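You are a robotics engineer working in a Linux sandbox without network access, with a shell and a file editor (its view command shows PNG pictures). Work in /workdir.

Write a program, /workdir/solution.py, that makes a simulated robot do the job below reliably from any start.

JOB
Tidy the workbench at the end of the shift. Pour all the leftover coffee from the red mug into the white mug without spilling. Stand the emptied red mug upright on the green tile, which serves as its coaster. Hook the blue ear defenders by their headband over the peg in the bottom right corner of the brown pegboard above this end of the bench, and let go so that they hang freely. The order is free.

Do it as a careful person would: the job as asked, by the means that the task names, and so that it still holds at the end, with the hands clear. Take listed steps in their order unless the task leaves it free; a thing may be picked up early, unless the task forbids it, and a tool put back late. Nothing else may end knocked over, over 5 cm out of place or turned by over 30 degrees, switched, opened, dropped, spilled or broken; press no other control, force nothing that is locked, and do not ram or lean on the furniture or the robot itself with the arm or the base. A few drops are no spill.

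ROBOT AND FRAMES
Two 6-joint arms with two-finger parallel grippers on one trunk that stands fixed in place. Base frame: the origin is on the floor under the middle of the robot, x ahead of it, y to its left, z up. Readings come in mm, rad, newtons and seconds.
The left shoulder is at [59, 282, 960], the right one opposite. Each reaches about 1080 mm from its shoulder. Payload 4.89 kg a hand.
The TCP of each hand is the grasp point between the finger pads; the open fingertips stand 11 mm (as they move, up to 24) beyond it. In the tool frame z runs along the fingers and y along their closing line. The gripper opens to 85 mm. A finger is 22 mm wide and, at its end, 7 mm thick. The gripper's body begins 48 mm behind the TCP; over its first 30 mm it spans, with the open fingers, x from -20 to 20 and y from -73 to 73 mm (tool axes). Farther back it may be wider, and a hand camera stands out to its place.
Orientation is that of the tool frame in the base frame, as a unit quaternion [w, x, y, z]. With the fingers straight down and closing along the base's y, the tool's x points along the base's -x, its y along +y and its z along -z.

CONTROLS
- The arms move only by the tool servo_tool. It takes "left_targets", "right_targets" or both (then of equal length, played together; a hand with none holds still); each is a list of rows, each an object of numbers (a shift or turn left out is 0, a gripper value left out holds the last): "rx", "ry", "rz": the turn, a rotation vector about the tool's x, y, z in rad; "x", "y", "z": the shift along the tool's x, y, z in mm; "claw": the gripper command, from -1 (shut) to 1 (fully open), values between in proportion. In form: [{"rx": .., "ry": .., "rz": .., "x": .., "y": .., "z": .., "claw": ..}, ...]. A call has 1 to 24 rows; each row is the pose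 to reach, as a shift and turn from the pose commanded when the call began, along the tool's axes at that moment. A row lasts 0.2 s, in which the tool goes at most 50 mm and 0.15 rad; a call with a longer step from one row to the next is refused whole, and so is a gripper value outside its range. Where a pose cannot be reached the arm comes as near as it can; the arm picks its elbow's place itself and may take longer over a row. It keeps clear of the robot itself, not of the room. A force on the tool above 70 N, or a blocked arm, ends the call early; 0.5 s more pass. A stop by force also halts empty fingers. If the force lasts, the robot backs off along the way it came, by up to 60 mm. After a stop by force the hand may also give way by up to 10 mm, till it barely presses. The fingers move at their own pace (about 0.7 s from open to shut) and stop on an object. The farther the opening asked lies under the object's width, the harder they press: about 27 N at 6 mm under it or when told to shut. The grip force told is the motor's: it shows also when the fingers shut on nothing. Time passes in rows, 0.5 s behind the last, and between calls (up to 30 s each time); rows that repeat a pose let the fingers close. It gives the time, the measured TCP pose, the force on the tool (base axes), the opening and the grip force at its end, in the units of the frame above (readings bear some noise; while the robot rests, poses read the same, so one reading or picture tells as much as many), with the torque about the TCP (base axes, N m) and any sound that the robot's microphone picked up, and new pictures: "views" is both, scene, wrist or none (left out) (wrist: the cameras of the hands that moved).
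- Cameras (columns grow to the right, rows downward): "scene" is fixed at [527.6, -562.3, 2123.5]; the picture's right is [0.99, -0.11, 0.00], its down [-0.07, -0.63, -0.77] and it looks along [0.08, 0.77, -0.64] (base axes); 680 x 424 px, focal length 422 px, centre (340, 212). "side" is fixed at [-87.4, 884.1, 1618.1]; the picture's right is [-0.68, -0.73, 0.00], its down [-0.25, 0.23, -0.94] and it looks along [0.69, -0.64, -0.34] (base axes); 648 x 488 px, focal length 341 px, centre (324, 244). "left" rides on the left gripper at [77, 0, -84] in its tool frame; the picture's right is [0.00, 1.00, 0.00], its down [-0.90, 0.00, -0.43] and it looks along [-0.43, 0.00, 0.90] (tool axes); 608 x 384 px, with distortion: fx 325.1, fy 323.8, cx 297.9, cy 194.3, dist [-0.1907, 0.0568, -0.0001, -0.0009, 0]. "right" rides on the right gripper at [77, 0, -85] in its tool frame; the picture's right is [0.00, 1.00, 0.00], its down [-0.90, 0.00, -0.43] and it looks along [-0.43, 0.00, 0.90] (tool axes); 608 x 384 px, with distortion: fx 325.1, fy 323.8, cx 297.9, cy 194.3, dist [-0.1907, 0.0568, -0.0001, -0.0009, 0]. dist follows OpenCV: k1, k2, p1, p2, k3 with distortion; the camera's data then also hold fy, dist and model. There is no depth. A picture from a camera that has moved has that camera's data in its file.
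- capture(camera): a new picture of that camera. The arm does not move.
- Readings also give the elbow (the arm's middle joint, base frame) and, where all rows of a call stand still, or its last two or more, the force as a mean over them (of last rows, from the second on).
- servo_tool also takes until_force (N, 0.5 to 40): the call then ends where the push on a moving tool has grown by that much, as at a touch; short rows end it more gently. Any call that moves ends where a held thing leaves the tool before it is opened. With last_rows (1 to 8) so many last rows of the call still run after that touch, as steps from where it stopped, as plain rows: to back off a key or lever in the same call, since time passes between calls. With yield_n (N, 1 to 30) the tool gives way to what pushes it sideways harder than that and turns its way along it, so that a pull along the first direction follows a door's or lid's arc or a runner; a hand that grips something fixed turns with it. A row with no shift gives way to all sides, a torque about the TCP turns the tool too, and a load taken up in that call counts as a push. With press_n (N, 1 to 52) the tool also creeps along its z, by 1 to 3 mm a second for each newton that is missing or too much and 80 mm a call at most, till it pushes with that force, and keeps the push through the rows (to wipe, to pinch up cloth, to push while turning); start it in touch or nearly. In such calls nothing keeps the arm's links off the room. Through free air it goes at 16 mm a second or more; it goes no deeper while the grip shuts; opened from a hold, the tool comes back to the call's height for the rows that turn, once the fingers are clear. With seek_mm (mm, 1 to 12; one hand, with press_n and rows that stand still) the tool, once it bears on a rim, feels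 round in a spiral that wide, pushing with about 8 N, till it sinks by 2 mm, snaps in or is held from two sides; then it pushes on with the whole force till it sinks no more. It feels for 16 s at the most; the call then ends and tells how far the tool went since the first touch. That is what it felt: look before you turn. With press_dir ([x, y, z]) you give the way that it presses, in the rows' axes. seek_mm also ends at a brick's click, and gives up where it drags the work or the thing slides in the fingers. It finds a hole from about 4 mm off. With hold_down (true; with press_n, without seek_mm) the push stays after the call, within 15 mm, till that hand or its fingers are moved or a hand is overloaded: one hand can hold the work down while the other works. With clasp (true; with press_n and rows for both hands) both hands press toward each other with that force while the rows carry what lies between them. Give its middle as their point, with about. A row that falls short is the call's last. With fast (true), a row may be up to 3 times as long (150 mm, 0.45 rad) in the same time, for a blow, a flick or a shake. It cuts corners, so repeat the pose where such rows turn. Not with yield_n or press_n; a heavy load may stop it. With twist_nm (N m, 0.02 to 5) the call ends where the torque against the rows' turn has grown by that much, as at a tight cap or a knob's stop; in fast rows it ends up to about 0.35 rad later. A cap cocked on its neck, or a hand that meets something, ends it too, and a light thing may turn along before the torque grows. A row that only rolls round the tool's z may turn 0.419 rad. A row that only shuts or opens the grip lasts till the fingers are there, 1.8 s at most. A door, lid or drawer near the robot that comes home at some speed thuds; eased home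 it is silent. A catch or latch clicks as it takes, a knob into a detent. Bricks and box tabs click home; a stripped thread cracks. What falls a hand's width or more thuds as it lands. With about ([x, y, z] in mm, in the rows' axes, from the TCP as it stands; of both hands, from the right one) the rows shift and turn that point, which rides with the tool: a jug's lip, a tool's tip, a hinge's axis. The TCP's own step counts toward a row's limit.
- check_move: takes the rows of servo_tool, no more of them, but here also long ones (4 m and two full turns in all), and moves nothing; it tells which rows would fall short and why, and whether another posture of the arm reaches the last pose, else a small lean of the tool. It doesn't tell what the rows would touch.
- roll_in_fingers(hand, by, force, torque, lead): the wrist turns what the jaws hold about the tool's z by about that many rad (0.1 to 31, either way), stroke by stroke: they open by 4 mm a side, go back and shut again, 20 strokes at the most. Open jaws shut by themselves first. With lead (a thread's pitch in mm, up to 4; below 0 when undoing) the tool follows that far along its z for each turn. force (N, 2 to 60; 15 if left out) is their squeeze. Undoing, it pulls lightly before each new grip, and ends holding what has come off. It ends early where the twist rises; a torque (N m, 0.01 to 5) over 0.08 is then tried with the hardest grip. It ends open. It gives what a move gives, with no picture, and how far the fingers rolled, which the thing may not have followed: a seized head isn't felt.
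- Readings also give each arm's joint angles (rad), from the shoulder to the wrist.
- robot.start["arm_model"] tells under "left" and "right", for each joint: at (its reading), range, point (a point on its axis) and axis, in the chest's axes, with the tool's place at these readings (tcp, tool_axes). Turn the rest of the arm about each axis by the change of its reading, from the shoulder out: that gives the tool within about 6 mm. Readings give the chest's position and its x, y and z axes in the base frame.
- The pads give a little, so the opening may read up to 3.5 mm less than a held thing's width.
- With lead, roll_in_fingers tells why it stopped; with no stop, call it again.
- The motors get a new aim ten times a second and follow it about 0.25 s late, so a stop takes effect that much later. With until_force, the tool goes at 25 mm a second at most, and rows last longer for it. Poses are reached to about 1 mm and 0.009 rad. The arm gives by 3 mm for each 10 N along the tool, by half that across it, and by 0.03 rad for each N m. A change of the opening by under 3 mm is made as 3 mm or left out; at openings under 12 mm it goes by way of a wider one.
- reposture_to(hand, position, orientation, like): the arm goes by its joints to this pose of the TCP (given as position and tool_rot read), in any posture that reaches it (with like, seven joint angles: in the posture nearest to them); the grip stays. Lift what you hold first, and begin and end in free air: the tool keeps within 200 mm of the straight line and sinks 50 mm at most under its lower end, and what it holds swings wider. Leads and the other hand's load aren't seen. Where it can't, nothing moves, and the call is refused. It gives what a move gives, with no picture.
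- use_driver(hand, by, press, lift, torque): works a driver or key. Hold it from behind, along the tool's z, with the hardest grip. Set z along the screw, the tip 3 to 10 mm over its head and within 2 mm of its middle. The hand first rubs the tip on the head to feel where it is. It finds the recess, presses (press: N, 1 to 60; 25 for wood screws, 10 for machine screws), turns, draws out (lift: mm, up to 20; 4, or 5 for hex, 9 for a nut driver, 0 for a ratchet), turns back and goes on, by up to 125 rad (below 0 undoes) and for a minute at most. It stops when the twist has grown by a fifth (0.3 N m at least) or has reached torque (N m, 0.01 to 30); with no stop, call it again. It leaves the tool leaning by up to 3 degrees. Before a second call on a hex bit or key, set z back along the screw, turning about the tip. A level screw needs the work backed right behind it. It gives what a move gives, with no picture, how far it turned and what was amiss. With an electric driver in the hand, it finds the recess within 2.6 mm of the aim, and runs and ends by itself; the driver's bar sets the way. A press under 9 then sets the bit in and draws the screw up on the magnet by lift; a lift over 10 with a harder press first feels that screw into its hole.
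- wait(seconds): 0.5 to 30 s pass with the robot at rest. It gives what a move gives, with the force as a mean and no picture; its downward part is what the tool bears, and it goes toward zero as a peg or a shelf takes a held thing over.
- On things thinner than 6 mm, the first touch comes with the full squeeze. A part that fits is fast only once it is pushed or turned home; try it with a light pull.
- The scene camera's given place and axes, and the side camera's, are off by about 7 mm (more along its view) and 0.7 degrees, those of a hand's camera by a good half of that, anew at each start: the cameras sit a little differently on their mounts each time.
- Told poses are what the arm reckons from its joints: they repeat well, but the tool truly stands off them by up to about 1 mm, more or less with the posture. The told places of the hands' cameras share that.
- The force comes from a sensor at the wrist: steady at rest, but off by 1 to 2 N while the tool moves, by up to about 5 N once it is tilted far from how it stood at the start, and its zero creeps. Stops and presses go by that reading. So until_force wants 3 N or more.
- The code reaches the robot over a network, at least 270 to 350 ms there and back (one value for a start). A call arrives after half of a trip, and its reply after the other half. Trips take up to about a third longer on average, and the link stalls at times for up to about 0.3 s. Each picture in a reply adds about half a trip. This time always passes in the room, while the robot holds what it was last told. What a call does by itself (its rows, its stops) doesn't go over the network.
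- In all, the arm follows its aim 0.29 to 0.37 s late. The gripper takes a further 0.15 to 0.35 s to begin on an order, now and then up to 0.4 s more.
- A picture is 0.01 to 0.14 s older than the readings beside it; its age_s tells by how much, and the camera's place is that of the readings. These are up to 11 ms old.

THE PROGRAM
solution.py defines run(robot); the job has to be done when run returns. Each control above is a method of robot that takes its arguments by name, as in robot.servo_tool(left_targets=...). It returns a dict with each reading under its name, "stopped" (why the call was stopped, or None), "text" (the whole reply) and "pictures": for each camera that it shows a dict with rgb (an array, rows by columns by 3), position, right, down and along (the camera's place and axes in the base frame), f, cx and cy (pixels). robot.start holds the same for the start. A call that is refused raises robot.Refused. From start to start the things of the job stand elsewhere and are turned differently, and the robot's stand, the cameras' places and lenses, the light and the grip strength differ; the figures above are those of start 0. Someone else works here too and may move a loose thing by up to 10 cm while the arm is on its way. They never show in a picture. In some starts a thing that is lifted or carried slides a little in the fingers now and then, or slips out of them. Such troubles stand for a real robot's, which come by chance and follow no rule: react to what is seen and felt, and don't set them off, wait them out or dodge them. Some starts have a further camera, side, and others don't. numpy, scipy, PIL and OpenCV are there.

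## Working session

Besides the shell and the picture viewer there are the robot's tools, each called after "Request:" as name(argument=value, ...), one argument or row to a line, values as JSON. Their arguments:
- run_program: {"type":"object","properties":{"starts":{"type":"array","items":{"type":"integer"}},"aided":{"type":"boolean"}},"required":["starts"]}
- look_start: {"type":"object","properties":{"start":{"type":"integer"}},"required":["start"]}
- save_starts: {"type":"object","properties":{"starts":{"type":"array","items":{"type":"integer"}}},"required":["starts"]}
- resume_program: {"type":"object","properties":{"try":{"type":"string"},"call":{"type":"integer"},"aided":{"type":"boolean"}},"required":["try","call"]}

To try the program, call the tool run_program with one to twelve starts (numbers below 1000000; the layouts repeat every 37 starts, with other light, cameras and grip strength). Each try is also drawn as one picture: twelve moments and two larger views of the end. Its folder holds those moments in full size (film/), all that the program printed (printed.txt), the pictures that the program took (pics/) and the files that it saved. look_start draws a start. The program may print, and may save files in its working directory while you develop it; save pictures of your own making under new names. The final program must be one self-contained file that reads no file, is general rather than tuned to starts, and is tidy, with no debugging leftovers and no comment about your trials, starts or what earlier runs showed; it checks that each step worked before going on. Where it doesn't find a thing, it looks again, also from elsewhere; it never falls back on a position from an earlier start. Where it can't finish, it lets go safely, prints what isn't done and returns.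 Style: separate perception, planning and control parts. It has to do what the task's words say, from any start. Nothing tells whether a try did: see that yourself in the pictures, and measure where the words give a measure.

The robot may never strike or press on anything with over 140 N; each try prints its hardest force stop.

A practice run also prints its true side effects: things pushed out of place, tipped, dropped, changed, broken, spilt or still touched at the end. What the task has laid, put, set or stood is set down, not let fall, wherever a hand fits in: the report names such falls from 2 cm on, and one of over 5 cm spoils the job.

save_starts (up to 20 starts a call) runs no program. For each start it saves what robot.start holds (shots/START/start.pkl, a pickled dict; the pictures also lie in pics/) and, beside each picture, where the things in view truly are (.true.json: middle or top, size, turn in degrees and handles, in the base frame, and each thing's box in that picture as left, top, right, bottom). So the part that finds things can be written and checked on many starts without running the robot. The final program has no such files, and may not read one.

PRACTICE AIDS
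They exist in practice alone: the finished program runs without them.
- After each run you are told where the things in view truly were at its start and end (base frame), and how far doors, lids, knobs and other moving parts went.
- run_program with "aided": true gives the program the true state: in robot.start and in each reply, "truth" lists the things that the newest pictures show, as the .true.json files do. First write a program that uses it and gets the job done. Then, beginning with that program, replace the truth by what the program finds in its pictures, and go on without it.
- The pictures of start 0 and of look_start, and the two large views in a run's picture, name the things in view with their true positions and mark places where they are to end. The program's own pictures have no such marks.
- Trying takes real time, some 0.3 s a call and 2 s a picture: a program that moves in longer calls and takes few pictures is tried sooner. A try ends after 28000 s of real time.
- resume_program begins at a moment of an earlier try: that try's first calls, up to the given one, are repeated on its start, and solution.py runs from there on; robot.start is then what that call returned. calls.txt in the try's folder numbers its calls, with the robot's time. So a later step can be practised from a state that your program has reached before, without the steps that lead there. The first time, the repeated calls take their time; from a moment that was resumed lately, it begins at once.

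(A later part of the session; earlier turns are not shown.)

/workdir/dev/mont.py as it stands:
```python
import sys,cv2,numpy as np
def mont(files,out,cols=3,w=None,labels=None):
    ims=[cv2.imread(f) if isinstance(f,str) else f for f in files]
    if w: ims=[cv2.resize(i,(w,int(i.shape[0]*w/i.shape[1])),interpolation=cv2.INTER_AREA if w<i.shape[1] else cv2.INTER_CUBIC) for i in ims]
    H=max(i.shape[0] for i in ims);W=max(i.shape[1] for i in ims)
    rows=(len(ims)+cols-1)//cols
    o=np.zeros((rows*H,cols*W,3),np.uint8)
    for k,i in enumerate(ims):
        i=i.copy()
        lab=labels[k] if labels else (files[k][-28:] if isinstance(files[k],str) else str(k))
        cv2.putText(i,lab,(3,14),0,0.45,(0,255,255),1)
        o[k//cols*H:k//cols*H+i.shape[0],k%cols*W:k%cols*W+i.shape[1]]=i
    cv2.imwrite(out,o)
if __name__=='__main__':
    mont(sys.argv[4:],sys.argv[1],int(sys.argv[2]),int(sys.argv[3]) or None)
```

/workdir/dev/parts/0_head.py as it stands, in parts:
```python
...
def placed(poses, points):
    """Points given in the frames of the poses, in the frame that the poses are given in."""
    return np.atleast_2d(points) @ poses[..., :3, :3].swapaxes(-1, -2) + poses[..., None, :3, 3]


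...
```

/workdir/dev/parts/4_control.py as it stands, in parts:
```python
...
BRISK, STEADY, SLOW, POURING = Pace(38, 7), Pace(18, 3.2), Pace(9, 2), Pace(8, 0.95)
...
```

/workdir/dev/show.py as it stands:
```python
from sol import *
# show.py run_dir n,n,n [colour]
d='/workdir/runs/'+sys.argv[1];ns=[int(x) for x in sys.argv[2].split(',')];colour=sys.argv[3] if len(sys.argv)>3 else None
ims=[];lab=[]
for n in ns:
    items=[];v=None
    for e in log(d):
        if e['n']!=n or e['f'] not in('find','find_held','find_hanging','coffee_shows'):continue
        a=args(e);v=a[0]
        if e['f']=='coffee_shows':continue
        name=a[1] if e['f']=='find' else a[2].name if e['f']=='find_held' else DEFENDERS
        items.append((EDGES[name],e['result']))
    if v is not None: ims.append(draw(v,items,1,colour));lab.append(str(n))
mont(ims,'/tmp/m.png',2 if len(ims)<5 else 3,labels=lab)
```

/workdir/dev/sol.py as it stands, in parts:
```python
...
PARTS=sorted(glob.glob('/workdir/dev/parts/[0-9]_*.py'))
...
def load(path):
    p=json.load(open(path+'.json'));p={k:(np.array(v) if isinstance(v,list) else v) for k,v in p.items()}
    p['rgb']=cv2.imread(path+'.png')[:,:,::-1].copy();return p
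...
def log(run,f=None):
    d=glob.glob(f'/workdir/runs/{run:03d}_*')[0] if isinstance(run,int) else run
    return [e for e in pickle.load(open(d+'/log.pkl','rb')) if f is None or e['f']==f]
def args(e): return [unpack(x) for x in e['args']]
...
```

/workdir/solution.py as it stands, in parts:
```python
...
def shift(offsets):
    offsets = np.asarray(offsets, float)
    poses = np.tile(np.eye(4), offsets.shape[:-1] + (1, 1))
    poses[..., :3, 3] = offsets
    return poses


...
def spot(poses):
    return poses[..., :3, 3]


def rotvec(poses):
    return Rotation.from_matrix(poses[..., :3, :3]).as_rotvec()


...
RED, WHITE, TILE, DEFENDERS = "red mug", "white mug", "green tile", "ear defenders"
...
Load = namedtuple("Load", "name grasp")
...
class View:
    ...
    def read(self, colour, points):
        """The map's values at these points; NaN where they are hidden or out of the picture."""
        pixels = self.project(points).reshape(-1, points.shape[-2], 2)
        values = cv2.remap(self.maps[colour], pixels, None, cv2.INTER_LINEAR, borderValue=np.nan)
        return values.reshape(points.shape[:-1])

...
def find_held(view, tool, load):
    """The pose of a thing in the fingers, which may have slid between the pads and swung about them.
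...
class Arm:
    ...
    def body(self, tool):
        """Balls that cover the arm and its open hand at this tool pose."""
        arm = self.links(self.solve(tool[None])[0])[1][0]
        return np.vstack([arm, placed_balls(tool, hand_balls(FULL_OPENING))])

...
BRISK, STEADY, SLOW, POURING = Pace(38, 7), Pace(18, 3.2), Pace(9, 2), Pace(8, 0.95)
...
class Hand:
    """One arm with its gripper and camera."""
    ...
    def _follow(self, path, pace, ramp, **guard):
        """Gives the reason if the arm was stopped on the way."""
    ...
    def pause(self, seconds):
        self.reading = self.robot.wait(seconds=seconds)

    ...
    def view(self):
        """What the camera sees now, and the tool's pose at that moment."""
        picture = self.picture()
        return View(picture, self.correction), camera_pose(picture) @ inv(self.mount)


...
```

View /workdir/runs/011_start2/film.png

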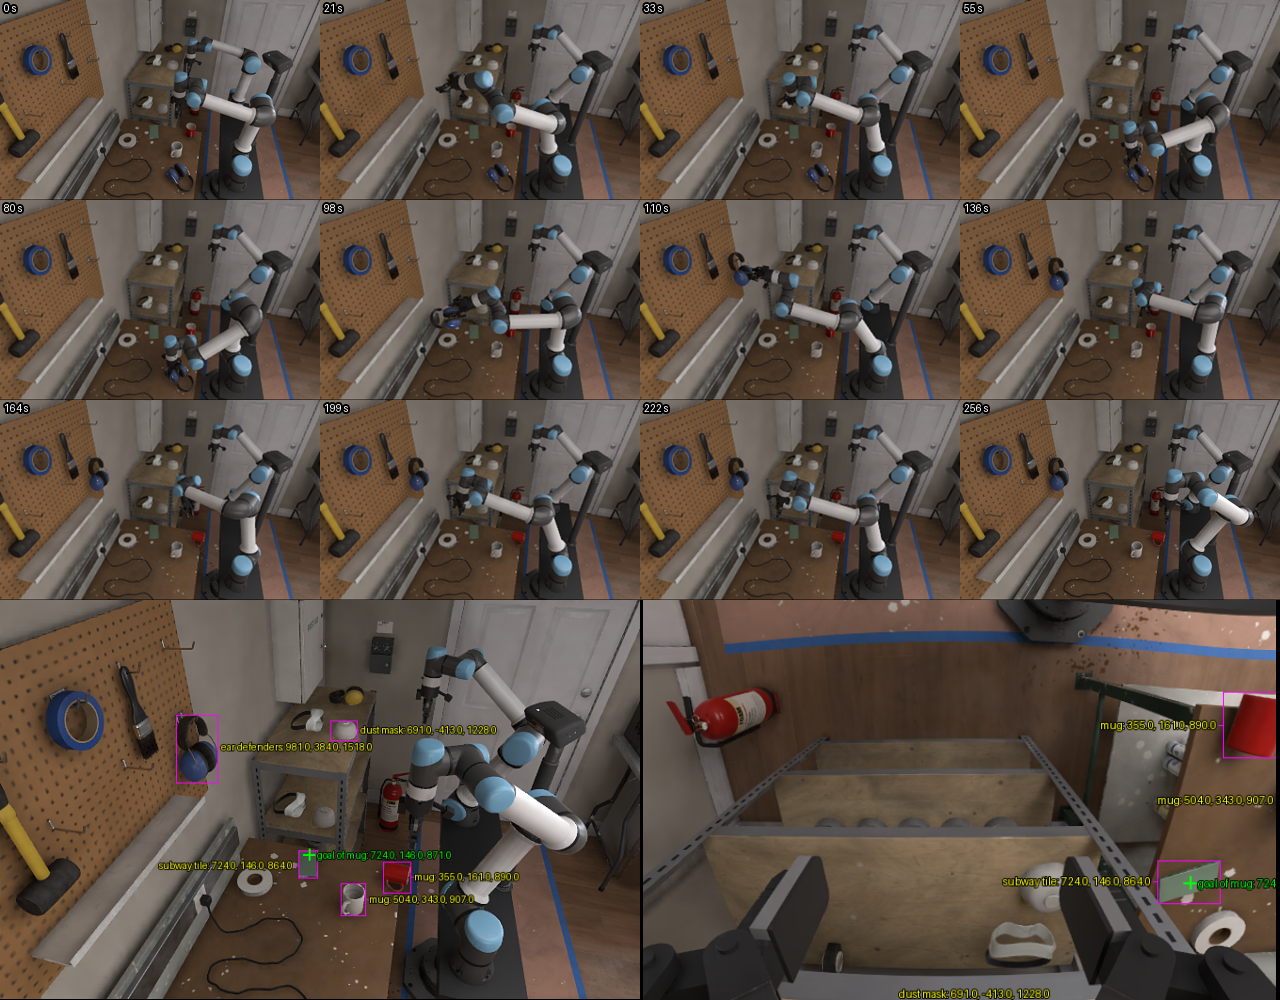

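```bash
cd /workdir/dev; cat > mkexp.py <<'E'
from sol import *
# mkexp.py run_dir n_of_find_held body.py : builds ../solution.py with the state of that moment
d='/workdir/runs/'+sys.argv[1];n=int(sys.argv[2])
L=log(d);corr=[e['result'] for e in L if e['f']=='camera_correction' and e['result'] is not None][-1]
e=[e for e in L if e['f']=='find_held' and e['n']>=n][0];l=args(e)[2]
src=''.join(open(f).read() for f in PARTS)
src+=f"\nnp.set_printoptions(precision=1,suppress=True,linewidth=200)\nCORR=np.array({corr.tolist()})\nLOAD=Load({l.name!r},np.array({l.grasp.tolist()}))\n"+open(sys.argv[3]).read()
open('/workdir/solution.py','w').write(src)
E
cat > exp1.py <<'E'
def run(robot):
    robot.start["pictures"]=robot.capture(camera="left")["pictures"]
    h=Hand(robot,"left");h.correction=CORR;load=LOAD
    def look(tag):
        nonlocal load
        v,tool=h.view();r=find_held(v,tool,load)
        if r is not None: load=Load(RED,inv(r)@tool)
        R=h.reading
        print(tag,R["time_s"],R["left_position"],"F",R["left_contact_force"],"M",R["left_moment"],"w",R["left_gripper_width"],"g",R["left_grip_force"],None if r is None else (spot(load.grasp),np.degrees(rotvec(r))),R["stopped"])
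    look("start")
    for i in range(8):
        h._follow(shift(15*Z)@h.pose,SLOW,0);look("lift")
    for i in range(8):
        h.pause(1);look("hold")
E
OMP_NUM_THREADS=1 python3 mkexp.py 011_start2 66 exp1.py
```

```text
(no output)
```

Request:
resume_program(
  try="runs/011_start2",
  call=65,
  aided=true,
)

```text
start 2: the program ran to its end; ended at 193 s after 34 calls; force stops 0; side effects: mug red is still touched; picture: runs/012_start2/film.png
truly, at the start (base frame, mm): mug middle [420.0, 118.0, 907.0], turned 100.0 degrees; mug middle [504.0, 343.0, 907.0], turned 68.0 degrees; subway tile middle [724.0, 146.0, 864.0], turned 106.0 degrees; ear defenders middle [426.0, 535.0, 901.0], turned 51.0 degrees; bottom right south pegboard hook top [995.0, 382.0, 1602.0], turned -90.0 degrees; dust mask middle [691.0, -413.0, 1228.0], turned -94.0 degrees; safety goggles middle [884.0, -447.0, 1233.0], turned -84.0 degrees; dust mask middle [737.0, -189.0, 862.0], turned -80.0 degrees
truly, at the end (base frame, mm): mug middle [422.0, 115.0, 1012.0], turned 101.0 degrees; mug middle [504.0, 343.0, 907.0], turned 68.0 degrees; subway tile middle [724.0, 146.0, 864.0], turned 106.0 degrees; ear defenders middle [981.0, 384.0, 1518.0], turned -92.0 degrees; bottom right south pegboard hook top [995.0, 382.0, 1602.0], turned -90.0 degrees; dust mask middle [691.0, -413.0, 1228.0], turned -94.0 degrees
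truly, parts that move: edge iron switch slides from 0 (shut) to 12 (open) mm: 0 at the start, 0 to 0 on the way, 0 at the end
8, 925.8] F [0.2, -0.5, 0.0] M [0.06, 0.22, 0.03] w 77.2 g 29.8 (array([ 0.7,  0.4, 64.7]), array([ 0.,  0., 99.])) None
lift 158.3 [422.7, 100.1, 940.8] F [0.3, -0.9, -0.5] M [0.13, 0.1, -0.03] w 77.5 g 27.7 (array([ 3. ,  3.4, 80.1]), array([-0.2, -0. , 99. ])) None
lift 160.2 [422.4, 99.4, 955.2] F [0.3, -0.6, -5.0] M [0.06, 0.14, 0.02] w 77.5 g 29.5 (array([ 3. ,  3.4, 80.1]), array([-0.2,  0. , 99. ])) None
lift 162.2 [422.7, 99.5, 970.9] F [0.4, -0.2, -4.7] M [-0.01, 0.13, 0.03] w 77.5 g 30.0 (array([ 3. ,  3.4, 80.1]), array([-0.2, -0. , 99. ])) None
lift 164.2 [422.5, 100.0, 985.7] F [0.1, -0.3, -5.0] M [0.02, 0.11, 0.02] w 77.5 g 30.2 (array([ 3. ,  3.3, 80.1]), array([-0.2,  0. , 99. ])) None
lift 166.2 [423.1, 99.5, 1000.5] F [0.0, 0.1, -4.6] M [-0.04, 0.09, 0.05] w 77.5 g 29.5 (array([ 3. ,  3.3, 80.1]), array([-0.2,  0. , 99. ])) None
lift 168.3 [422.9, 99.2, 1015.7] F [0.4, -0.4, -4.8] M [0.02, 0.15, 0.02] w 77.5 g 29.5 (array([ 3. ,  3.3, 80.1]), array([-0.2,  0. , 99. ])) None
lift 170.3 [422.3, 99.4, 1030.0] F [0.2, -0.1, -4.7] M [-0.01, 0.1, 0.02] w 77.5 g 30.0 (array([ 3. ,  3.3, 80.1]), array([-0.2,  0. , 99. ])) None
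lift 172.4 [422.6, 99.4, 1045.6] F [0.1, -0.8, -5.4] M [0.09, 0.14, -0.01] w 77.5 g 29.9 (array([ 3. ,  3.3, 80.1]), array([-0.2,  0. , 99. ])) None
hold 174.9 [422.5, 99.5, 1045.6] F [-0.2, -0.5, -5.4] M [0.06, 0.11, -0.01] w 77.5 g 30.1 (array([ 3. ,  3.3, 80.1]), array([-0.2,  0. , 99. ])) None
hold 177.3 [422.5, 99.5, 1045.6] F [-0.2, -0.6, -5.6] M [0.08, 0.12, -0.01] w 77.5 g 29.8 (array([ 2.9,  3.3, 80.1]), array([-0.2,  0. , 99. ])) None
hold 179.7 [422.5, 99.5, 1045.6] F [0.3, -0.5, -5.4] M [0.06, 0.16, 0.01] w 77.5 g 29.7 (array([ 2.9,  3.3, 80.1]), array([-0.2,  0. , 99. ])) None
hold 182.1 [422.5, 99.5, 1045.6] F [-0.1, -0.8, -5.4] M [0.09, 0.11, -0.02] w 77.5 g 29.5 (array([ 2.9,  3.3, 80.1]), array([-0.2,  0. , 99. ])) None
hold 184.5 [422.5, 99.5, 1045.6] F [0.0, -0.9, -5.7] M [0.12, 0.15, -0.02] w 77.5 g 29.9 (array([ 2.9,  3.3, 80.1]), array([-0.2,  0. , 99. ])) None
hold 187.1 [422.5, 99.5, 1045.6] F [0.0, -0.7, -5.3] M [0.08, 0.12, -0.01] w 77.5 g 30.0 (array([ 2.9,  3.3, 80.1]), array([-0.2,  0. , 99. ])) None
hold 189.5 [422.5, 99.5, 1045.6] F [0.1, -0.7, -5.3] M [0.09, 0.13, -0.01] w 77.5 g 30.0 (array([ 2.9,  3.3, 80.1]), array([-0.2,  0. , 99. ])) None
hold 192.0 [422.5, 99.5, 1045.6] F [-0.1, -0.9, -5.4] M [0.11, 0.11, -0.03] w 77.5 g 29.4 (array([ 2.9,  3.3, 80.1]), array([-0.2,  0. , 99. ])) None
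```

```bash
cd /workdir/dev; sed -i 's/    for i in range(8):\n        h._follow/X/' exp1.py; python3 - <<'E'
s=open('exp1.py').read();s=s[:s.index('    for i in range(8):')]
s+='''    for i in range(22):
        d=np.array([12,8,8]) if i<8 else np.array([0,20,0]) if i%8<4 else np.array([0,-20,0])
        h._follow(shift(d)@h.pose,SLOW,0);look("carry")
        if h.opening<60:break
'''
open('exp2.py','w').write(s)
E
OMP_NUM_THREADS=1 python3 mkexp.py 011_start2 66 exp2.py
```

```text
(no output)
```

Request:
resume_program(
  try="runs/011_start2",
  call=67,
  aided=true,
)

```text
start 2: the program ran to its end; ended at 208 s after 46 calls; force stops 0; side effects: mug red is still touched; picture: runs/013_start2/film.png
truly, at the start (base frame, mm): mug middle [420.0, 118.0, 907.0], turned 100.0 degrees; mug middle [504.0, 343.0, 907.0], turned 68.0 degrees; subway tile middle [724.0, 146.0, 864.0], turned 106.0 degrees; ear defenders middle [426.0, 535.0, 901.0], turned 51.0 degrees; bottom right south pegboard hook top [995.0, 382.0, 1602.0], turned -90.0 degrees; dust mask middle [691.0, -413.0, 1228.0], turned -94.0 degrees; safety goggles middle [884.0, -447.0, 1233.0], turned -84.0 degrees; dust mask middle [737.0, -189.0, 862.0], turned -80.0 degrees
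truly, at the end (base frame, mm): mug middle [517.0, 221.0, 1080.0], turned 99.0 degrees; mug middle [504.0, 343.0, 907.0], turned 68.0 degrees; subway tile middle [724.0, 146.0, 864.0], turned 106.0 degrees; ear defenders middle [981.0, 384.0, 1518.0], turned -92.0 degrees; bottom right south pegboard hook top [995.0, 382.0, 1602.0], turned -90.0 degrees; dust mask middle [691.0, -413.0, 1228.0], turned -94.0 degrees
, 0.06, 0.0] w 77.2 g 29.5 (array([ 0.5,  0.1, 70.3]), array([-0. ,  0.1, 99. ])) None
carry 175.1 [506.2, 155.9, 1100.0] F [-0.2, -0.6, -5.0] M [0.03, 0.06, -0.01] w 77.2 g 30.3 (array([ 0.5,  0.1, 70.3]), array([ 0. ,  0.1, 99. ])) None
carry 177.0 [518.5, 163.9, 1107.8] F [0.1, -0.7, -5.2] M [0.06, 0.12, 0.0] w 77.2 g 29.8 (array([ 0.5,  0.1, 70.2]), array([-0. ,  0.1, 99. ])) None
carry 179.1 [518.5, 183.8, 1107.7] F [0.0, -0.8, -4.9] M [0.07, 0.09, -0.01] w 77.2 g 29.7 (array([ 0.5,  0.1, 70.3]), array([-0. ,  0.1, 99. ])) None
carry 181.3 [518.9, 204.0, 1107.5] F [-0.2, -1.6, -5.0] M [0.17, 0.06, -0.06] w 77.2 g 29.7 (array([ 0.5,  0.1, 70.3]), array([ 0. ,  0.1, 99. ])) None
carry 183.4 [518.7, 223.8, 1107.6] F [-0.1, -1.2, -4.8] M [0.12, 0.06, -0.06] w 77.2 g 30.0 (array([ 0.5,  0.1, 70.3]), array([-0. ,  0.1, 99. ])) None
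carry 185.5 [518.3, 244.1, 1108.0] F [0.3, -1.7, -4.9] M [0.17, 0.11, -0.06] w 77.2 g 29.4 (array([ 0.5,  0.1, 70.3]), array([ 0. ,  0.1, 99. ])) None
carry 187.7 [518.9, 224.1, 1107.8] F [0.0, -0.1, -5.0] M [-0.01, 0.12, 0.03] w 77.2 g 30.3 (array([ 0.5,  0.1, 70.3]), array([-0. ,  0.1, 99. ])) None
carry 189.8 [518.4, 203.7, 1107.9] F [0.3, -0.2, -4.4] M [-0.02, 0.09, 0.04] w 77.2 g 30.2 (array([ 0.5,  0.1, 70.3]), array([-0. ,  0.1, 99. ])) None
carry 192.1 [519.2, 184.1, 1108.3] F [-0.3, -0.7, -4.8] M [0.04, 0.05, -0.02] w 77.2 g 29.0 (array([ 0.5,  0.1, 70.3]), array([-0. ,  0.1, 99. ])) None
carry 194.2 [518.6, 163.4, 1108.5] F [0.0, 0.3, -5.2] M [-0.05, 0.1, 0.06] w 77.2 g 29.6 (array([ 0.5,  0.1, 70.3]), array([-0. ,  0.1, 99. ])) None
carry 196.3 [518.5, 183.9, 1108.1] F [0.0, -0.7, -4.7] M [0.06, 0.06, 0.0] w 77.2 g 29.7 (array([ 0.5,  0.1, 70.3]), array([-0. ,  0.1, 99. ])) None
carry 198.4 [518.2, 204.0, 1107.7] F [0.0, -1.2, -4.8] M [0.09, 0.08, -0.04] w 77.2 g 30.3 (array([ 0.5,  0.1, 70.3]), array([ 0. ,  0.1, 99. ])) None
carry 200.6 [519.1, 224.1, 1108.0] F [-0.3, -0.7, -4.7] M [0.06, 0.03, -0.02] w 77.2 g 29.6 (array([ 0.4,  0. , 73.7]), array([-0. ,  0.1, 99. ])) None
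carry 202.8 [518.4, 244.0, 1108.0] F [-0.2, -1.0, -4.9] M [0.1, 0.05, -0.04] w 77.2 g 29.8 (array([ 0.4,  0. , 73.6]), array([ 0. ,  0.1, 99. ])) None
carry 204.9 [519.3, 223.8, 1107.8] F [0.4, -0.6, -4.7] M [0.04, 0.11, 0.02] w 77.2 g 29.6 (array([ 0.4,  0. , 73.7]), array([-0. ,  0.1, 99. ])) None
carry 207.1 [518.4, 204.3, 1107.7] F [0.2, 0.2, -4.9] M [-0.07, 0.13, 0.07] w 77.2 g 29.7 (array([ 0.4,  0. , 73.7]), array([ 0. ,  0.1, 99. ])) None
```

```bash
cd /workdir; cut -c1-200 runs/013_start2/printed.txt | head -9; tail -5 runs/013_start2/calls.txt; head -70 runs/013_start2/calls.txt | tail -8; head -70 runs/012_start2/calls.txt | tail -8; grep -h "find_held red" runs/01[01]_*/printed.txt | python3 -c "
import sys,re,numpy as np
v=[]
for l in sys.stdin:
    m=re.search(r' d \[(.*?)\]',l)
    if m:
        d=np.linalg.norm([float(x) for x in m[1].split()])
        if d>1.9:v.append(round(d,1))
print(sorted(map(float,v)))"
```

```text
start 160.7 [422.3, 99.6, 1043.0] F [0.1, -0.2, -5.0] M [0.01, 0.1, 0.03] w 77.2 g 29.8 (array([ 0.6,  0.3, 64.5]), array([-0. ,  0.1, 99. ])) None
carry 163.3 [434.5, 108.0, 1051.3] F [-0.5, -0.6, -4.9] M [0.03, 0.01, -0.02] w 77.2 g 29.2 (array([ 0.6,  0.3, 64.5]), array([-0. ,  0.1, 99. ])) None
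carry 165.3 [446.9, 115.6, 1059.5] F [-0.1, -0.5, -4.9] M [0.04, 0.05, 0.0] w 77.2 g 29.3 (array([ 0.6,  0.3, 64.5]), array([-0. ,  0.1, 99. ])) None
carry 167.3 [458.1, 124.2, 1067.7] F [0.1, -1.0, -4.4] M [0.07, 0.07, -0.02] w 77.2 g 29.8 (array([ 0.7,  0.3, 64.6]), array([-0. ,  0.1, 99. ])) None
carry 169.2 [470.5, 131.8, 1075.4] F [-0.5, -0.6, -4.7] M [0.03, 0.01, -0.01] w 77.2 g 30.0 (array([ 0.7,  0.3, 64.6]), array([-0. ,  0.1, 99. ])) None
carry 171.2 [482.8, 139.7, 1083.5] F [-0.2, -0.6, -5.0] M [0.06, 0.07, -0.01] w 77.2 g 29.3 (array([ 0.7,  0.3, 64.6]), array([-0. ,  0.1, 99. ])) None
carry 173.1 [494.9, 147.8, 1091.8] F [-0.3, -0.3, -5.0] M [0.01, 0.06, 0.0] w 77.2 g 29.5 (array([ 0.5,  0.1, 70.3]), array([-0. ,  0.1, 99. ])) None
carry 175.1 [506.2, 155.9, 1100.0] F [-0.2, -0.6, -5.0] M [0.03, 0.06, -0.01] w 77.2 g 30.3 (array([ 0.5,  0.1, 70.3]), array([ 0. ,  0.1, 99. ])) None
carry 177.0 [518.5, 163.9, 1107.8] F [0.1, -0.7, -5.2] M [0.06, 0.12, 0.0] w 77.2 g 29.8 (array([ 0.5,  0.1, 70.2]), array([-0. ,  0.1, 99. ])) None
109 203.1 s capture
110 204.9 s servo_tool
111 205.2 s capture
112 207.1 s servo_tool
113 207.4 s capture
63 149.8 s capture
64 153.7 s servo_tool
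65 155.8 s servo_tool
66 160.4 s servo_tool
67 160.7 s capture
68 161.2 s capture
69 161.7 s capture
70 163.3 s servo_tool
63 149.8 s capture
64 153.7 s servo_tool
65 155.8 s servo_tool
66 156.2 s capture
67 156.7 s capture
68 158.3 s servo_tool
69 158.6 s capture
70 160.2 s servo_tool
[1.9, 2.1, 2.4, 2.4, 2.6, 2.6, 2.8, 2.8, 3.8, 4.1, 4.1, 4.8, 5.1, 5.4, 5.6, 5.6, 5.9, 6.0, 6.8, 6.9, 7.4, 7.5, 7.9, 8.1, 8.3, 8.9, 9.9, 10.2, 12.4, 13.1, 14.6, 17.4]
```

```bash
cd /workdir/dev; cat > t3.py <<'E'
from sol import *
for d in sorted(glob.glob('/workdir/runs/01[01]_*')):
    out=[];last=None
    for e in log(d,'find_held'):
        l=e['args'][2]
        if l[1]!=RED or e['result'] is None:continue
        tool=e['args'][1];T=e['result'];t=min([t for t in e['truth'] if t['name']=='mug'],key=lambda t:norm(t['centre']-placed(T,[18.5,0,47.5])[0]))
        rim=placed(inv(tool)@T,95*Z)[0];before=placed(inv(l[2]),95*Z)[0]
        c=placed(inv(tool),t['centre'])[0]
        dc=np.zeros(3) if last is None or e['n']-last[1]>8 else c-last[0];last=(c,e['n'])
        if norm(rim-before)>2 or norm(dc)>2.5:
            out.append(f"   #{e['n']} g {-tool[2,:3]} rim {rim-before} true centre {dc} tilt {t['tilt']} est {np.degrees(np.arccos(min(1,T[2,2]))):.0f} tcp in mug {spot(inv(T)@tool)}")
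    print(d);print('\n'.join(out))
E
OMP_NUM_THREADS=1 python3 t3.py
```

```text
/workdir/runs/010_start0
   #59 g [-0.5  0.   0.8] rim [-1.9 -0.1  5.4] true centre [-3.   0.5  5.3] tilt 15 est 13 tcp in mug [-3.8  3.6 71.4]
   #61 g [-0.7  0.   0.7] rim [-3.5  0.   3.9] true centre [-4.  -0.7  2.6] tilt 2 est 1 tcp in mug [-4.1  3.9 76.6]
/workdir/runs/010_start1
   #57 g [-0.7 -0.   0.7] rim [-0.9  0.5 -2.4] true centre [0. 0. 0.] tilt 0 est 7 tcp in mug [ 1.4  0.6 70.9]
   #77 g [-0.5 -0.   0.9] rim [1.2 0.1 1.7] true centre [ 2.1 -0.2  3.2] tilt 7 est 2 tcp in mug [ 4.5  1.9 72.3]
/workdir/runs/010_start17
   #64 g [-0.7  0.   0.7] rim [ 1.1 -0.3 -2.8] true centre [0. 0. 0.] tilt 0 est 1 tcp in mug [-0.7 -0.9 63.9]
/workdir/runs/010_start5

/workdir/runs/011_start15
   #129 g [-0.9 -0.   0.5] rim [ 0.4 -0.   2.6] true centre [-0.4  0.5  0.8] tilt 2 est 1 tcp in mug [-5.4 -5.5 64.8]
   #133 g [-0. -0.  1.] rim [ 0.  -0.  -1.4] true centre [2.3 0.1 2. ] tilt 58 est 60 tcp in mug [-4.6 -4.7 64.3]
   #145 g [-0.5 -0.   0.8] rim [-1.1 -0.1  0.7] true centre [-2.7 -1.9  2.2] tilt 25 est 28 tcp in mug [-4.6 -4.7 65.7]
   #152 g [-0.9 -0.   0.5] rim [-5.7  0.2  4.7] true centre [-5.8  0.2  3.6] tilt 2 est 0 tcp in mug [-5.5 -5.4 72.9]
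/workdir/runs/011_start19
   #67 g [-0.9  0.   0.5] rim [-2.5 -0.1  1.1] true centre [0.2 0.3 2.3] tilt 4 est 5 tcp in mug [-6.4  6.4 65.3]
   #84 g [-0.5  0.   0.8] rim [-3.7 -0.   3.6] true centre [2.8 0.  7. ] tilt 17 est 18 tcp in mug [-8.4  8.5 71.4]
   #88 g [-0.5  0.   0.8] rim [-2.9 -0.   5.2] true centre [-1.9 -0.6  6.7] tilt 15 est 18 tcp in mug [-9.9 10.  77. ]
/workdir/runs/011_start2
   #67 g [-0.5 -0.   0.8] rim [-11.5   0.1  13. ] true centre [0. 0. 0.] tilt 1 est 0 tcp in mug [ 1.6  2.1 82.8]
/workdir/runs/011_start23

/workdir/runs/011_start25
   #139 g [ 0.3 -0.   1. ] rim [0.3 0.1 0.3] true centre [1.  0.8 3.5] tilt 55 est 60 tcp in mug [ 1.4  0.3 71.4]
/workdir/runs/011_start29
   #147 g [-0.  0.  1.] rim [-0.6 -0.   2.3] true centre [-0.2 -0.   2.6] tilt 43 est 45 tcp in mug [-2.5  2.7 67.2]
   #151 g [0.5 0.  0.9] rim [0.6 0.1 0.5] true centre [ 2.4 -1.   1.6] tilt 69 est 75 tcp in mug [-2.9  3.3 67.1]
/workdir/runs/011_start3
   #124 g [-0.5  0.   0.8] rim [-2.7 -0.1  6.3] true centre [-2.1  1.2  6.7] tilt 10 est 10 tcp in mug [ 3.1 -1.3 77. ]
   #136 g [0.9 0.  0.4] rim [ 5.3  0.1 -7.3] true centre [25.3  0.6 18.7] tilt 68 est 111 tcp in mug [-0.  -0.3 67.9]
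   #148 g [-0.5 -0.   0.8] rim [-5.  -0.1 11.3] true centre [0. 0. 0.] tilt 1 est 15 tcp in mug [ 4.6 -1.8 79.3]
   #160 g [0.9 0.  0.5] rim [ 2.5 -0.1  0.6] true centre [19.  -0.7 12.6] tilt 64 est 116 tcp in mug [ 3.9 -1.5 77.1]
   #166 g [-0.5  0.   0.8] rim [-2.1  0.1  0.9] true centre [-20.7   0.6 -11. ] tilt 1 est 20 tcp in mug [ 4.7 -1.9 79.7]
   #169 g [-0.8 -0.   0.6] rim [-3.6 -0.1  3.6] true centre [-3.3  0.2  3.2] tilt 21 est 0 tcp in mug [ 5.3 -2.  84.8]
   #211 g [-0.7  0.   0.7] rim [ 1.8  1.4 -5.4] true centre [0. 0. 0.] tilt 9 est 0 tcp in mug [-0.1 -0.8 68.9]
   #216 g [-0.7  0.   0.7] rim [-2.2 -0.5  0.8] true centre [-2.3  2.2  1.7] tilt 7 est 0 tcp in mug [-0.9  0.1 71. ]
/workdir/runs/011_start34

/workdir/runs/011_start4

/workdir/runs/011_start5

/workdir/runs/011_start6
   #73 g [-0.5  0.   0.8] rim [-1.9  0.1  3.3] true centre [-3.5  0.1  3.3] tilt 2 est 0 tcp in mug [-0.1 -0.2 67.8]
   #85 g [ 1.  -0.   0.3] rim [ 0.5 -0.   0.2] true centre [2.9 0.1 0.4] tilt 104 est 106 tcp in mug [-0.5  0.3 67.9]
   #91 g [-0.5  0.   0.8] rim [-1.6  0.   2. ] true centre [-4.5 -0.   1.8] tilt 0 est 0 tcp in mug [-0.3  0.1 70.5]
   #94 g [-0.5  0.   0.8] rim [-4.1  0.   5.4] true centre [-5.4 -0.3  5.8] tilt 3 est 0 tcp in mug [ 0.1 -0.3 77.2]
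/workdir/runs/011_start8
   #84 g [0.7 0.  0.7] rim [1.4 0.  1.3] true centre [ 2.4 -0.8  1.7] tilt 87 est 90 tcp in mug [-3.6  3.5 65.1]
   #92 g [-0.5 -0.   0.8] rim [-3.3 -0.1  9.3] true centre [-4.5  0.2  8.1] tilt 12 est 13 tcp in mug [-6.7  6.5 74. ]
```

```bash
cd /workdir; cat runs/011_start3/printed.txt | cut -c1-220 | sed -n '/pick_mug/,$p' | head -82; cd dev; OMP_NUM_THREADS=1 python3 show.py 011_start3 124,130,132,134,136,138
```

```text
[263s #113] go left pick_mug [ 619.9  140.5 1009.4] at [ 1.3 -0.5 71.5] z [-0.63, 0.23, -0.74] plan 2.9s
[269s #115] find red mug [626.3  85.7 860. ] yaw 117 1.00 ERR [0.9 0.1 0.5] yaw 0 tilt 0 0.2s
[272s #117] find red mug [625.9  86.1 860. ] yaw 117 1.00 ERR [0.5 0.6 0.5] yaw 0 tilt 0 0.2s
[276s #118]    {'until_force': 5} [625.4, 87.2, 931.8] F [0.8, 2.6, -1.3] w 85.1 None
[278s #119]    {} [625.6, 87.4, 931.9] F [0.9, 4.1, -1.2] w 78.4 None
[283s #121] find_held red mug 1.00 d [ 0.7  0.4 -1.2] rot [-0. -0.  0.] ERR [0.1 1.  1.2] yaw 0 tilt 0 0.1s
[283s #121] go left peek [ 795.7  410.4 1052.5] at [ 795.7  410.4 1052.5] z [-0.0, -0.53, -0.85] plan 0.3s
[292s #124] find_held red mug 1.00 d [-2.7 -0.1  6.3] rot [0. 0. 0.] ERR [1.5 1.5 1.4] yaw -6 tilt 10 0.1s
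[292s #124] find white mug [795.8 269.3 860. ] yaw -81 0.73 ERR [ 0.7 -1.   0.5] yaw -3 tilt 0 0.2s
[292s #124] go left pour [ 809.5  319.8 1049. ] (np.int64(255), np.float64(160.1456318966754)) plan 0.4s
[297s #126] find_held red mug 0.98 d [-0.   0.  -0.2] rot [-0. -0. -0.] ERR [2.  1.4 1.9] yaw -6 tilt 0 0.1s
[302s #128] find_held red mug 0.97 d [0.  0.  0.1] rot [-0. -0. -0.] ERR [ 2.1 -0.1  2.3] yaw -6 tilt 45 0.0s
[302s #128] find white mug [793.1 268.4 860. ] yaw -81 0.94 ERR [-2.  -1.9  0.5] yaw -3 tilt 0 0.2s
[308s #130] find_held red mug 0.97 d [-0.  0. -0.] rot [-0. -0. -0.] ERR [ 1.1 -0.5  2.8] yaw -7 tilt 60 0.0s
[314s #132] find_held red mug 0.95 d [-0.  0. -0.] rot [-0.  0. -0.] ERR [ 1.2 -0.3  2.5] yaw -6 tilt 75 0.1s
[319s #134] find_held red mug 0.94 d [-0.   0.   0.1] rot [-0. -0.  0.] ERR [ 0.5 -0.9  2.1] yaw 2 tilt 90 0.0s
[325s #136] find_held red mug 0.70 d [ -0.6   0.1 -13.1] rot [ 0. -5. -0.] ERR [ -3.8 -18.5  34.4] yaw 82 tilt 68 0.0s
[328s #138] coffee_shows True 0.0s
[332s #140] coffee_shows True 0.0s
[335s #142] coffee_shows True 0.0s
[338s #144] coffee_shows True 0.0s
Trying again: coffee still shows in the red mug.
[350s #146] go left peek [ 829.3  403.5 1052.5] at [ 829.3  403.5 1052.5] z [-0.14, -0.51, -0.85] plan 0.2s
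[354s #148] find_held red mug 0.95 d [-5.  -0.1 11.3] rot [ 0.  0. -0.] ERR [4.7 9.8 7.3] yaw -6 tilt 1 0.1s
[354s #148] find white mug [793.5 264.6 860. ] yaw -174 0.75 ERR [-21.9  15.7   0.5] yaw -98 tilt 0 0.2s
[354s #148] go left pour [ 807.6  316.6 1051.3] (np.int64(255), np.float64(160.1632190844903)) plan 0.4s
[358s #150] find_held red mug 1.00 d [ 0. -0. -0.] rot [ 0.  0. -0.] ERR [ 4.9 11.1  3.8] yaw -6 tilt 16 0.1s
[364s #152] find_held red mug 0.95 d [0.  0.  0.1] rot [ 0.  0. -0.] ERR [ 3.6  4.8 11.3] yaw -2 tilt 28 0.1s
[364s #152] find white mug [791.3 263.7 860. ] yaw -75 0.95 ERR [ 0.1 -1.1  0.5] yaw 1 tilt 0 0.2s
[370s #154] find_held red mug 0.95 d [-0.   0.   0.1] rot [-0. -0. -0.] ERR [ 2.5  2.1 12.1] yaw 2 tilt 44 0.1s
[375s #156] find_held red mug 0.96 d [ 0.  -0.  -0.1] rot [0. 0. 0.] ERR [ 1.7 -0.8 12.3] yaw 12 tilt 60 0.1s
[381s #158] find_held red mug 0.92 d [-0.   0.   0.2] rot [ 0.  0. -0.] ERR [ 1.3 -4.1 11.4] yaw 31 tilt 75 0.1s
[387s #160] find_held red mug 0.69 d [ -7.7  -0.1 -12.4] rot [  0. -10.   0.] ERR [ -2. -14.  37.] yaw 94 tilt 64 0.1s
[390s #162] coffee_shows False 0.0s
[402s #164] go left peek [ 827.2  281.2 1092.5] at [ 827.2  281.2 1092.5] z [0.14, -0.51, -0.85] plan 0.2s
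[407s #166] find_held red mug 0.99 d [2.7 0.1 7.6] rot [-0.  5.  0.] ERR [-1.  12.2 10.3] yaw -4 tilt 1 0.1s
[407s #166] find green tile [879.2  96.3 860. ] yaw 158 0.89 ERR [ 1.2 -1.7  0. ] yaw 0 tilt 0 0.3s
[407s #166] go left stand [ 877.6  101.1 1065.7] 129.82184054144255 plan 0.4s
[415s #169] find_held red mug 0.98 d [-3.6 -0.1  3.6] rot [-0.  0. -0.] ERR [-2.7 14.7  5. ] yaw -7 tilt 21 0.1s
[419s #171]    {'until_force': 4} [877.5, 102.1, 960.4] F [0.5, 3.3, -3.3] w 77.6 stopped in row 4 (left hand): the force on the tool changed by as much as was asked; the commanded pose now li
[421s #172]    {} [877.5, 102.0, 960.5] F [0.0, 3.3, -1.2] w 85.1 None
[424s #173] go left look_down [ 845.5  124.6 1114.6] at [ 845.5  124.6 1114.6] z [0.26, -0.21, -0.94] plan 0.2s
[428s #175] find red mug [884.9  27.7 860. ] yaw 129 0.96 ERR [-2.8 -8.9 -7.5] yaw 0 tilt 12 0.1s
[428s #175] find green tile [880.3  98.5 860. ] yaw 158 0.90 ERR [2.3 0.5 0. ] yaw -0 tilt 0 0.3s
Trying again: the red mug doesn't stand in the middle of the tile.
[430s #176]    {} [845.4, 124.4, 1115.1] F [0.1, 1.2, 0.4] w 85.1 None
[430s #176] go left look_down [ 851.1   56.  1114.6] at [ 851.1   56.  1114.6] z [0.26, -0.21, -0.94] plan 0.2s
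[432s #178] find red mug [884.7  29.5 860. ] yaw 126 0.98 ERR [-2.2 -6.5 -7.5] yaw -3 tilt 12 0.2s
[434s #179]    {} [850.7, 56.6, 1114.4] F [0.0, 0.7, 0.5] w 85.1 None
[434s #179] go left pick_mug [ 869.4   82.8 1009.4] at [ 1.3 -0.5 71.5] z [-0.63, 0.23, -0.74] plan 0.6s
[437s #181] find red mug [885.5  27.3 860. ] yaw 129 0.87 ERR [-2.1 -9.3 -7.5] yaw 0 tilt 12 0.1s
[440s #183] find red mug [885.3  28.5 860. ] yaw 129 0.84 ERR [-2.4 -8.1 -7.5] yaw 0 tilt 12 0.2s
[445s #184]    {'until_force': 5} [884.3, 31.0, 934.5] F [0.2, 4.2, -0.6] w 85.1 stopped in row 13 (left hand): the force on the tool changed by as much as was asked; the commanded pose now l
[447s #185]    {} [884.3, 31.3, 934.8] F [0.5, 3.2, 1.1] w 81.5 None
[448s #186]    {} [884.1, 31.5, 933.3] F [-0.1, 3.6, -0.9] w 85.1 None
Trying again: the grasp of the red mug missed.
[453s #188]    {} [866.3, 82.7, 1012.1] F [-0.4, 2.7, -0.7] w 85.1 None
[453s #188] go left look_down [ 851.5   56.9 1114.6] at [ 851.5   56.9 1114.6] z [0.26, -0.21, -0.94] plan 0.2s
[456s #190] find red mug [883.6  28.5 860. ] yaw 126 1.00 ERR [-2.3 -6.5 -7.5] yaw -2 tilt 12 0.2s
[458s #191]    {} [851.5, 57.2, 1114.2] F [-1.0, 1.2, -0.6] w 85.1 None
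[458s #191] go left pick_mug [ 868.3   81.9 1009.4] at [ 1.3 -0.5 71.5] z [-0.63, 0.23, -0.74] plan 0.5s
[461s #193] find red mug [884.3  26.3 860. ] yaw 129 0.94 ERR [-2.3 -9.4 -7.5] yaw 1 tilt 12 0.1s
[464s #195] find red mug [884.   27.7 860. ] yaw 129 0.87 ERR [-2.6 -7.9 -7.5] yaw 1 tilt 12 0.1s
[468s #196]    {'until_force': 5} [882.9, 30.3, 933.6] F [0.1, 2.8, -0.5] w 85.1 stopped in row 13 (left hand): the force on the tool changed by as much as was asked; the commanded pose now l
[471s #197]    {} [883.1, 30.6, 934.1] F [-0.5, 2.6, 0.1] w 81.5 None
[472s #198]    {} [883.0, 30.6, 934.0] F [-0.2, 2.9, -0.3] w 85.1 None
Trying again: the grasp of the red mug missed.
[477s #200]    {} [865.5, 81.9, 1011.8] F [0.2, 2.3, -1.1] w 85.1 None
[477s #200] go left look_down [ 850.2   56.  1114.6] at [ 850.2   56.  1114.6] z [0.26, -0.21, -0.94] plan 0.2s
[480s #202] find red mug [882.9  27.4 860. ] yaw 126 1.00 ERR [-2.  -5.6 -6.5] yaw -2 tilt 11 0.2s
[482s #203]    {} [849.8, 55.5, 1114.0] F [-0.7, 1.3, 0.0] w 85.1 None
[482s #203] go left pick_mug [ 867.6   80.7 1009.4] at [ 1.3 -0.5 71.5] z [-0.63, 0.23, -0.74] plan 0.5s
[485s #205] find red mug [883.1  25.5 860. ] yaw 126 0.96 ERR [-1.8 -7.6 -6.5] yaw -2 tilt 11 0.2s
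[488s #207] find red mug [882.9  26.3 860. ] yaw 126 0.86 ERR [-2.  -6.7 -6.5] yaw -2 tilt 11 0.1s
[493s #208]    {'until_force': 5} [882.7, 28.0, 934.8] F [-0.8, 3.8, -0.7] w 85.1 stopped in row 13 (left hand): the force on the tool changed by as much as was asked; the commanded pose now l
[495s #209]    {} [881.6, 28.5, 934.2] F [-0.2, 2.8, -1.1] w 79.5 None
[499s #211] find_held red mug 0.99 d [ 1.8  1.4 -5.4] rot [-0.  0.  0.] ERR [-1.4 -3.9 -1.5] yaw -1 tilt 9 0.0s
[499s #211] go left peek [ 834.9  268.1 1052.5] at [ 834.9  268.1 1052.5] z [0.14, -0.51, -0.85] plan 0.3s
[505s #213] find_held red mug 0.99 d [ 0. -0. -0.] rot [0. 0. 0.] ERR [-1.3 -2.8 -1.6] yaw -2 tilt 19 0.0s
[505s #213] find green tile [878.7  96.6 860. ] yaw 158 0.88 ERR [ 0.7 -1.4  0. ] yaw -0 tilt 0 0.2s
[505s #213] go left stand [ 879.4   97.1 1054.9] 130.34330983967803 plan 0.3s
[513s #216] find_held red mug 0.94 d [-2.2 -0.5  0.8] rot [0. 0. 0.] ERR [ 1.4 -1.7 -0.4] yaw -3 tilt 7 0.0s
```

View /tmp/m.png

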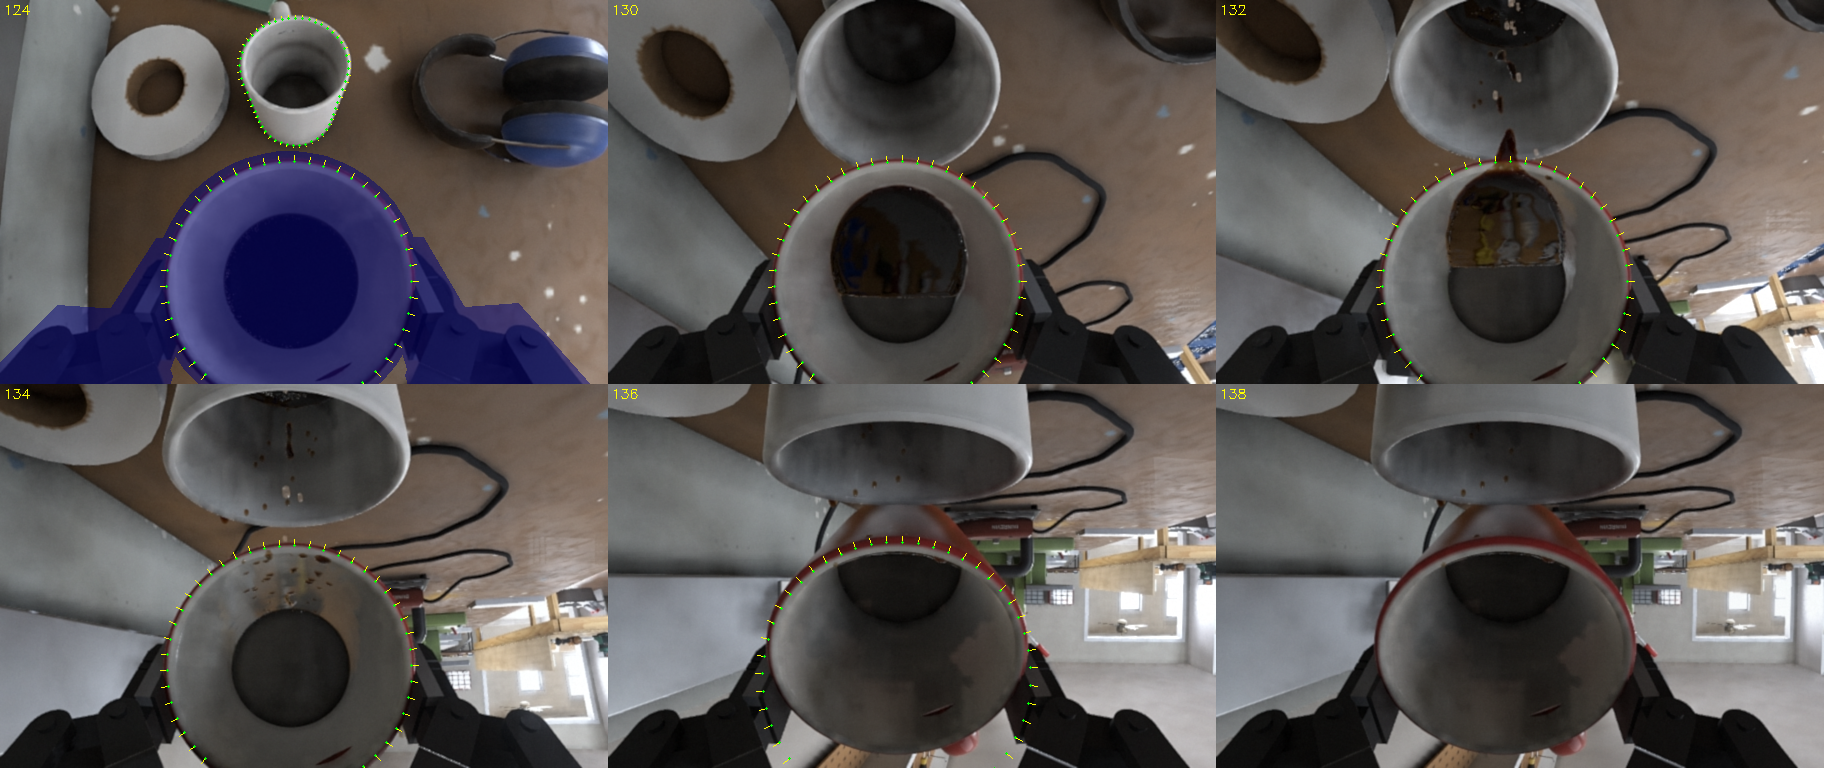

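```bash
cd /workdir/dev; python3 - <<'E'
s=open('exp1.py').read();s=s[:s.index('    for i in range(8):')]
s=s.replace('''    robot.start["pictures"]=robot.capture(camera="left")["pictures"]\n''','''    robot.start["pictures"]=robot.capture(camera="left")["pictures"]\n''')
s+='''    h._follow(shift(118*Z)@h.pose,SLOW,4);look("lift")
    for i in range(10):
        d=np.array([73,66,49]) if i<1 else np.array([100,0,0]) if i%2 else np.array([-100,0,0])
        h._follow(shift(d)@h.pose,STEADY,4);look("carry")
        if h.opening<60:break
'''
open('exp2.py','w').write(s.replace(',"M",R["left_moment"]','').replace(',"g",R["left_grip_force"]',''))
E
OMP_NUM_THREADS=1 python3 mkexp.py 011_start2 66 exp2.py
```

```text
(no output)
```

Request:
resume_program(
  try="runs/011_start2",
  call=65,
  aided=true,
)

```text
start 2: the program ran to its end; ended at 168 s after 8 calls; force stops 0; side effects: mug red tipped; spilled 80 ml or g; mug red was dropped, not set down; something was spilt; picture: runs/014_start2/film.png
truly, at the start (base frame, mm): mug middle [420.0, 118.0, 907.0], turned 100.0 degrees; mug middle [504.0, 343.0, 907.0], turned 68.0 degrees; subway tile middle [724.0, 146.0, 864.0], turned 106.0 degrees; ear defenders middle [426.0, 535.0, 901.0], turned 51.0 degrees; bottom right south pegboard hook top [995.0, 382.0, 1602.0], turned -90.0 degrees; dust mask middle [691.0, -413.0, 1228.0], turned -94.0 degrees; safety goggles middle [884.0, -447.0, 1233.0], turned -84.0 degrees; dust mask middle [737.0, -189.0, 862.0], turned -80.0 degrees
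truly, at the end (base frame, mm): mug middle [380.0, 248.0, 31.0], turned -88.0 degrees; mug middle [504.0, 343.0, 907.0], turned 68.0 degrees; subway tile middle [724.0, 146.0, 864.0], turned 106.0 degrees; ear defenders middle [981.0, 384.0, 1518.0], turned -92.0 degrees; bottom right south pegboard hook top [995.0, 382.0, 1602.0], turned -90.0 degrees; dust mask middle [691.0, -413.0, 1228.0], turned -94.0 degrees
start 155.8 [423.1, 99.8, 925.8] F [0.2, -0.5, 0.0] w 77.2 (array([ 0.5,  0.1, 64.5]), array([ 0., -0., 99.])) None
lift 161.6 [422.6, 99.4, 1043.4] F [0.4, -0.5, -4.9] w 77.2 (array([ 0.5,  0.2, 64.5]), array([-0.1,  0. , 99. ])) None
carry 165.8 [495.2, 165.8, 1092.8] F [0.1, -0.3, -1.5] w 66.0 None stopped in row 11 (left hand): the held thing left the tool; the commanded pose is now the measured one
carry 167.1 [495.3, 165.9, 1092.7] F [-0.2, -0.6, -1.6] w 0.0 None stopped in row 1 (left hand): the held thing left the tool; the commanded pose is now the measured one
```

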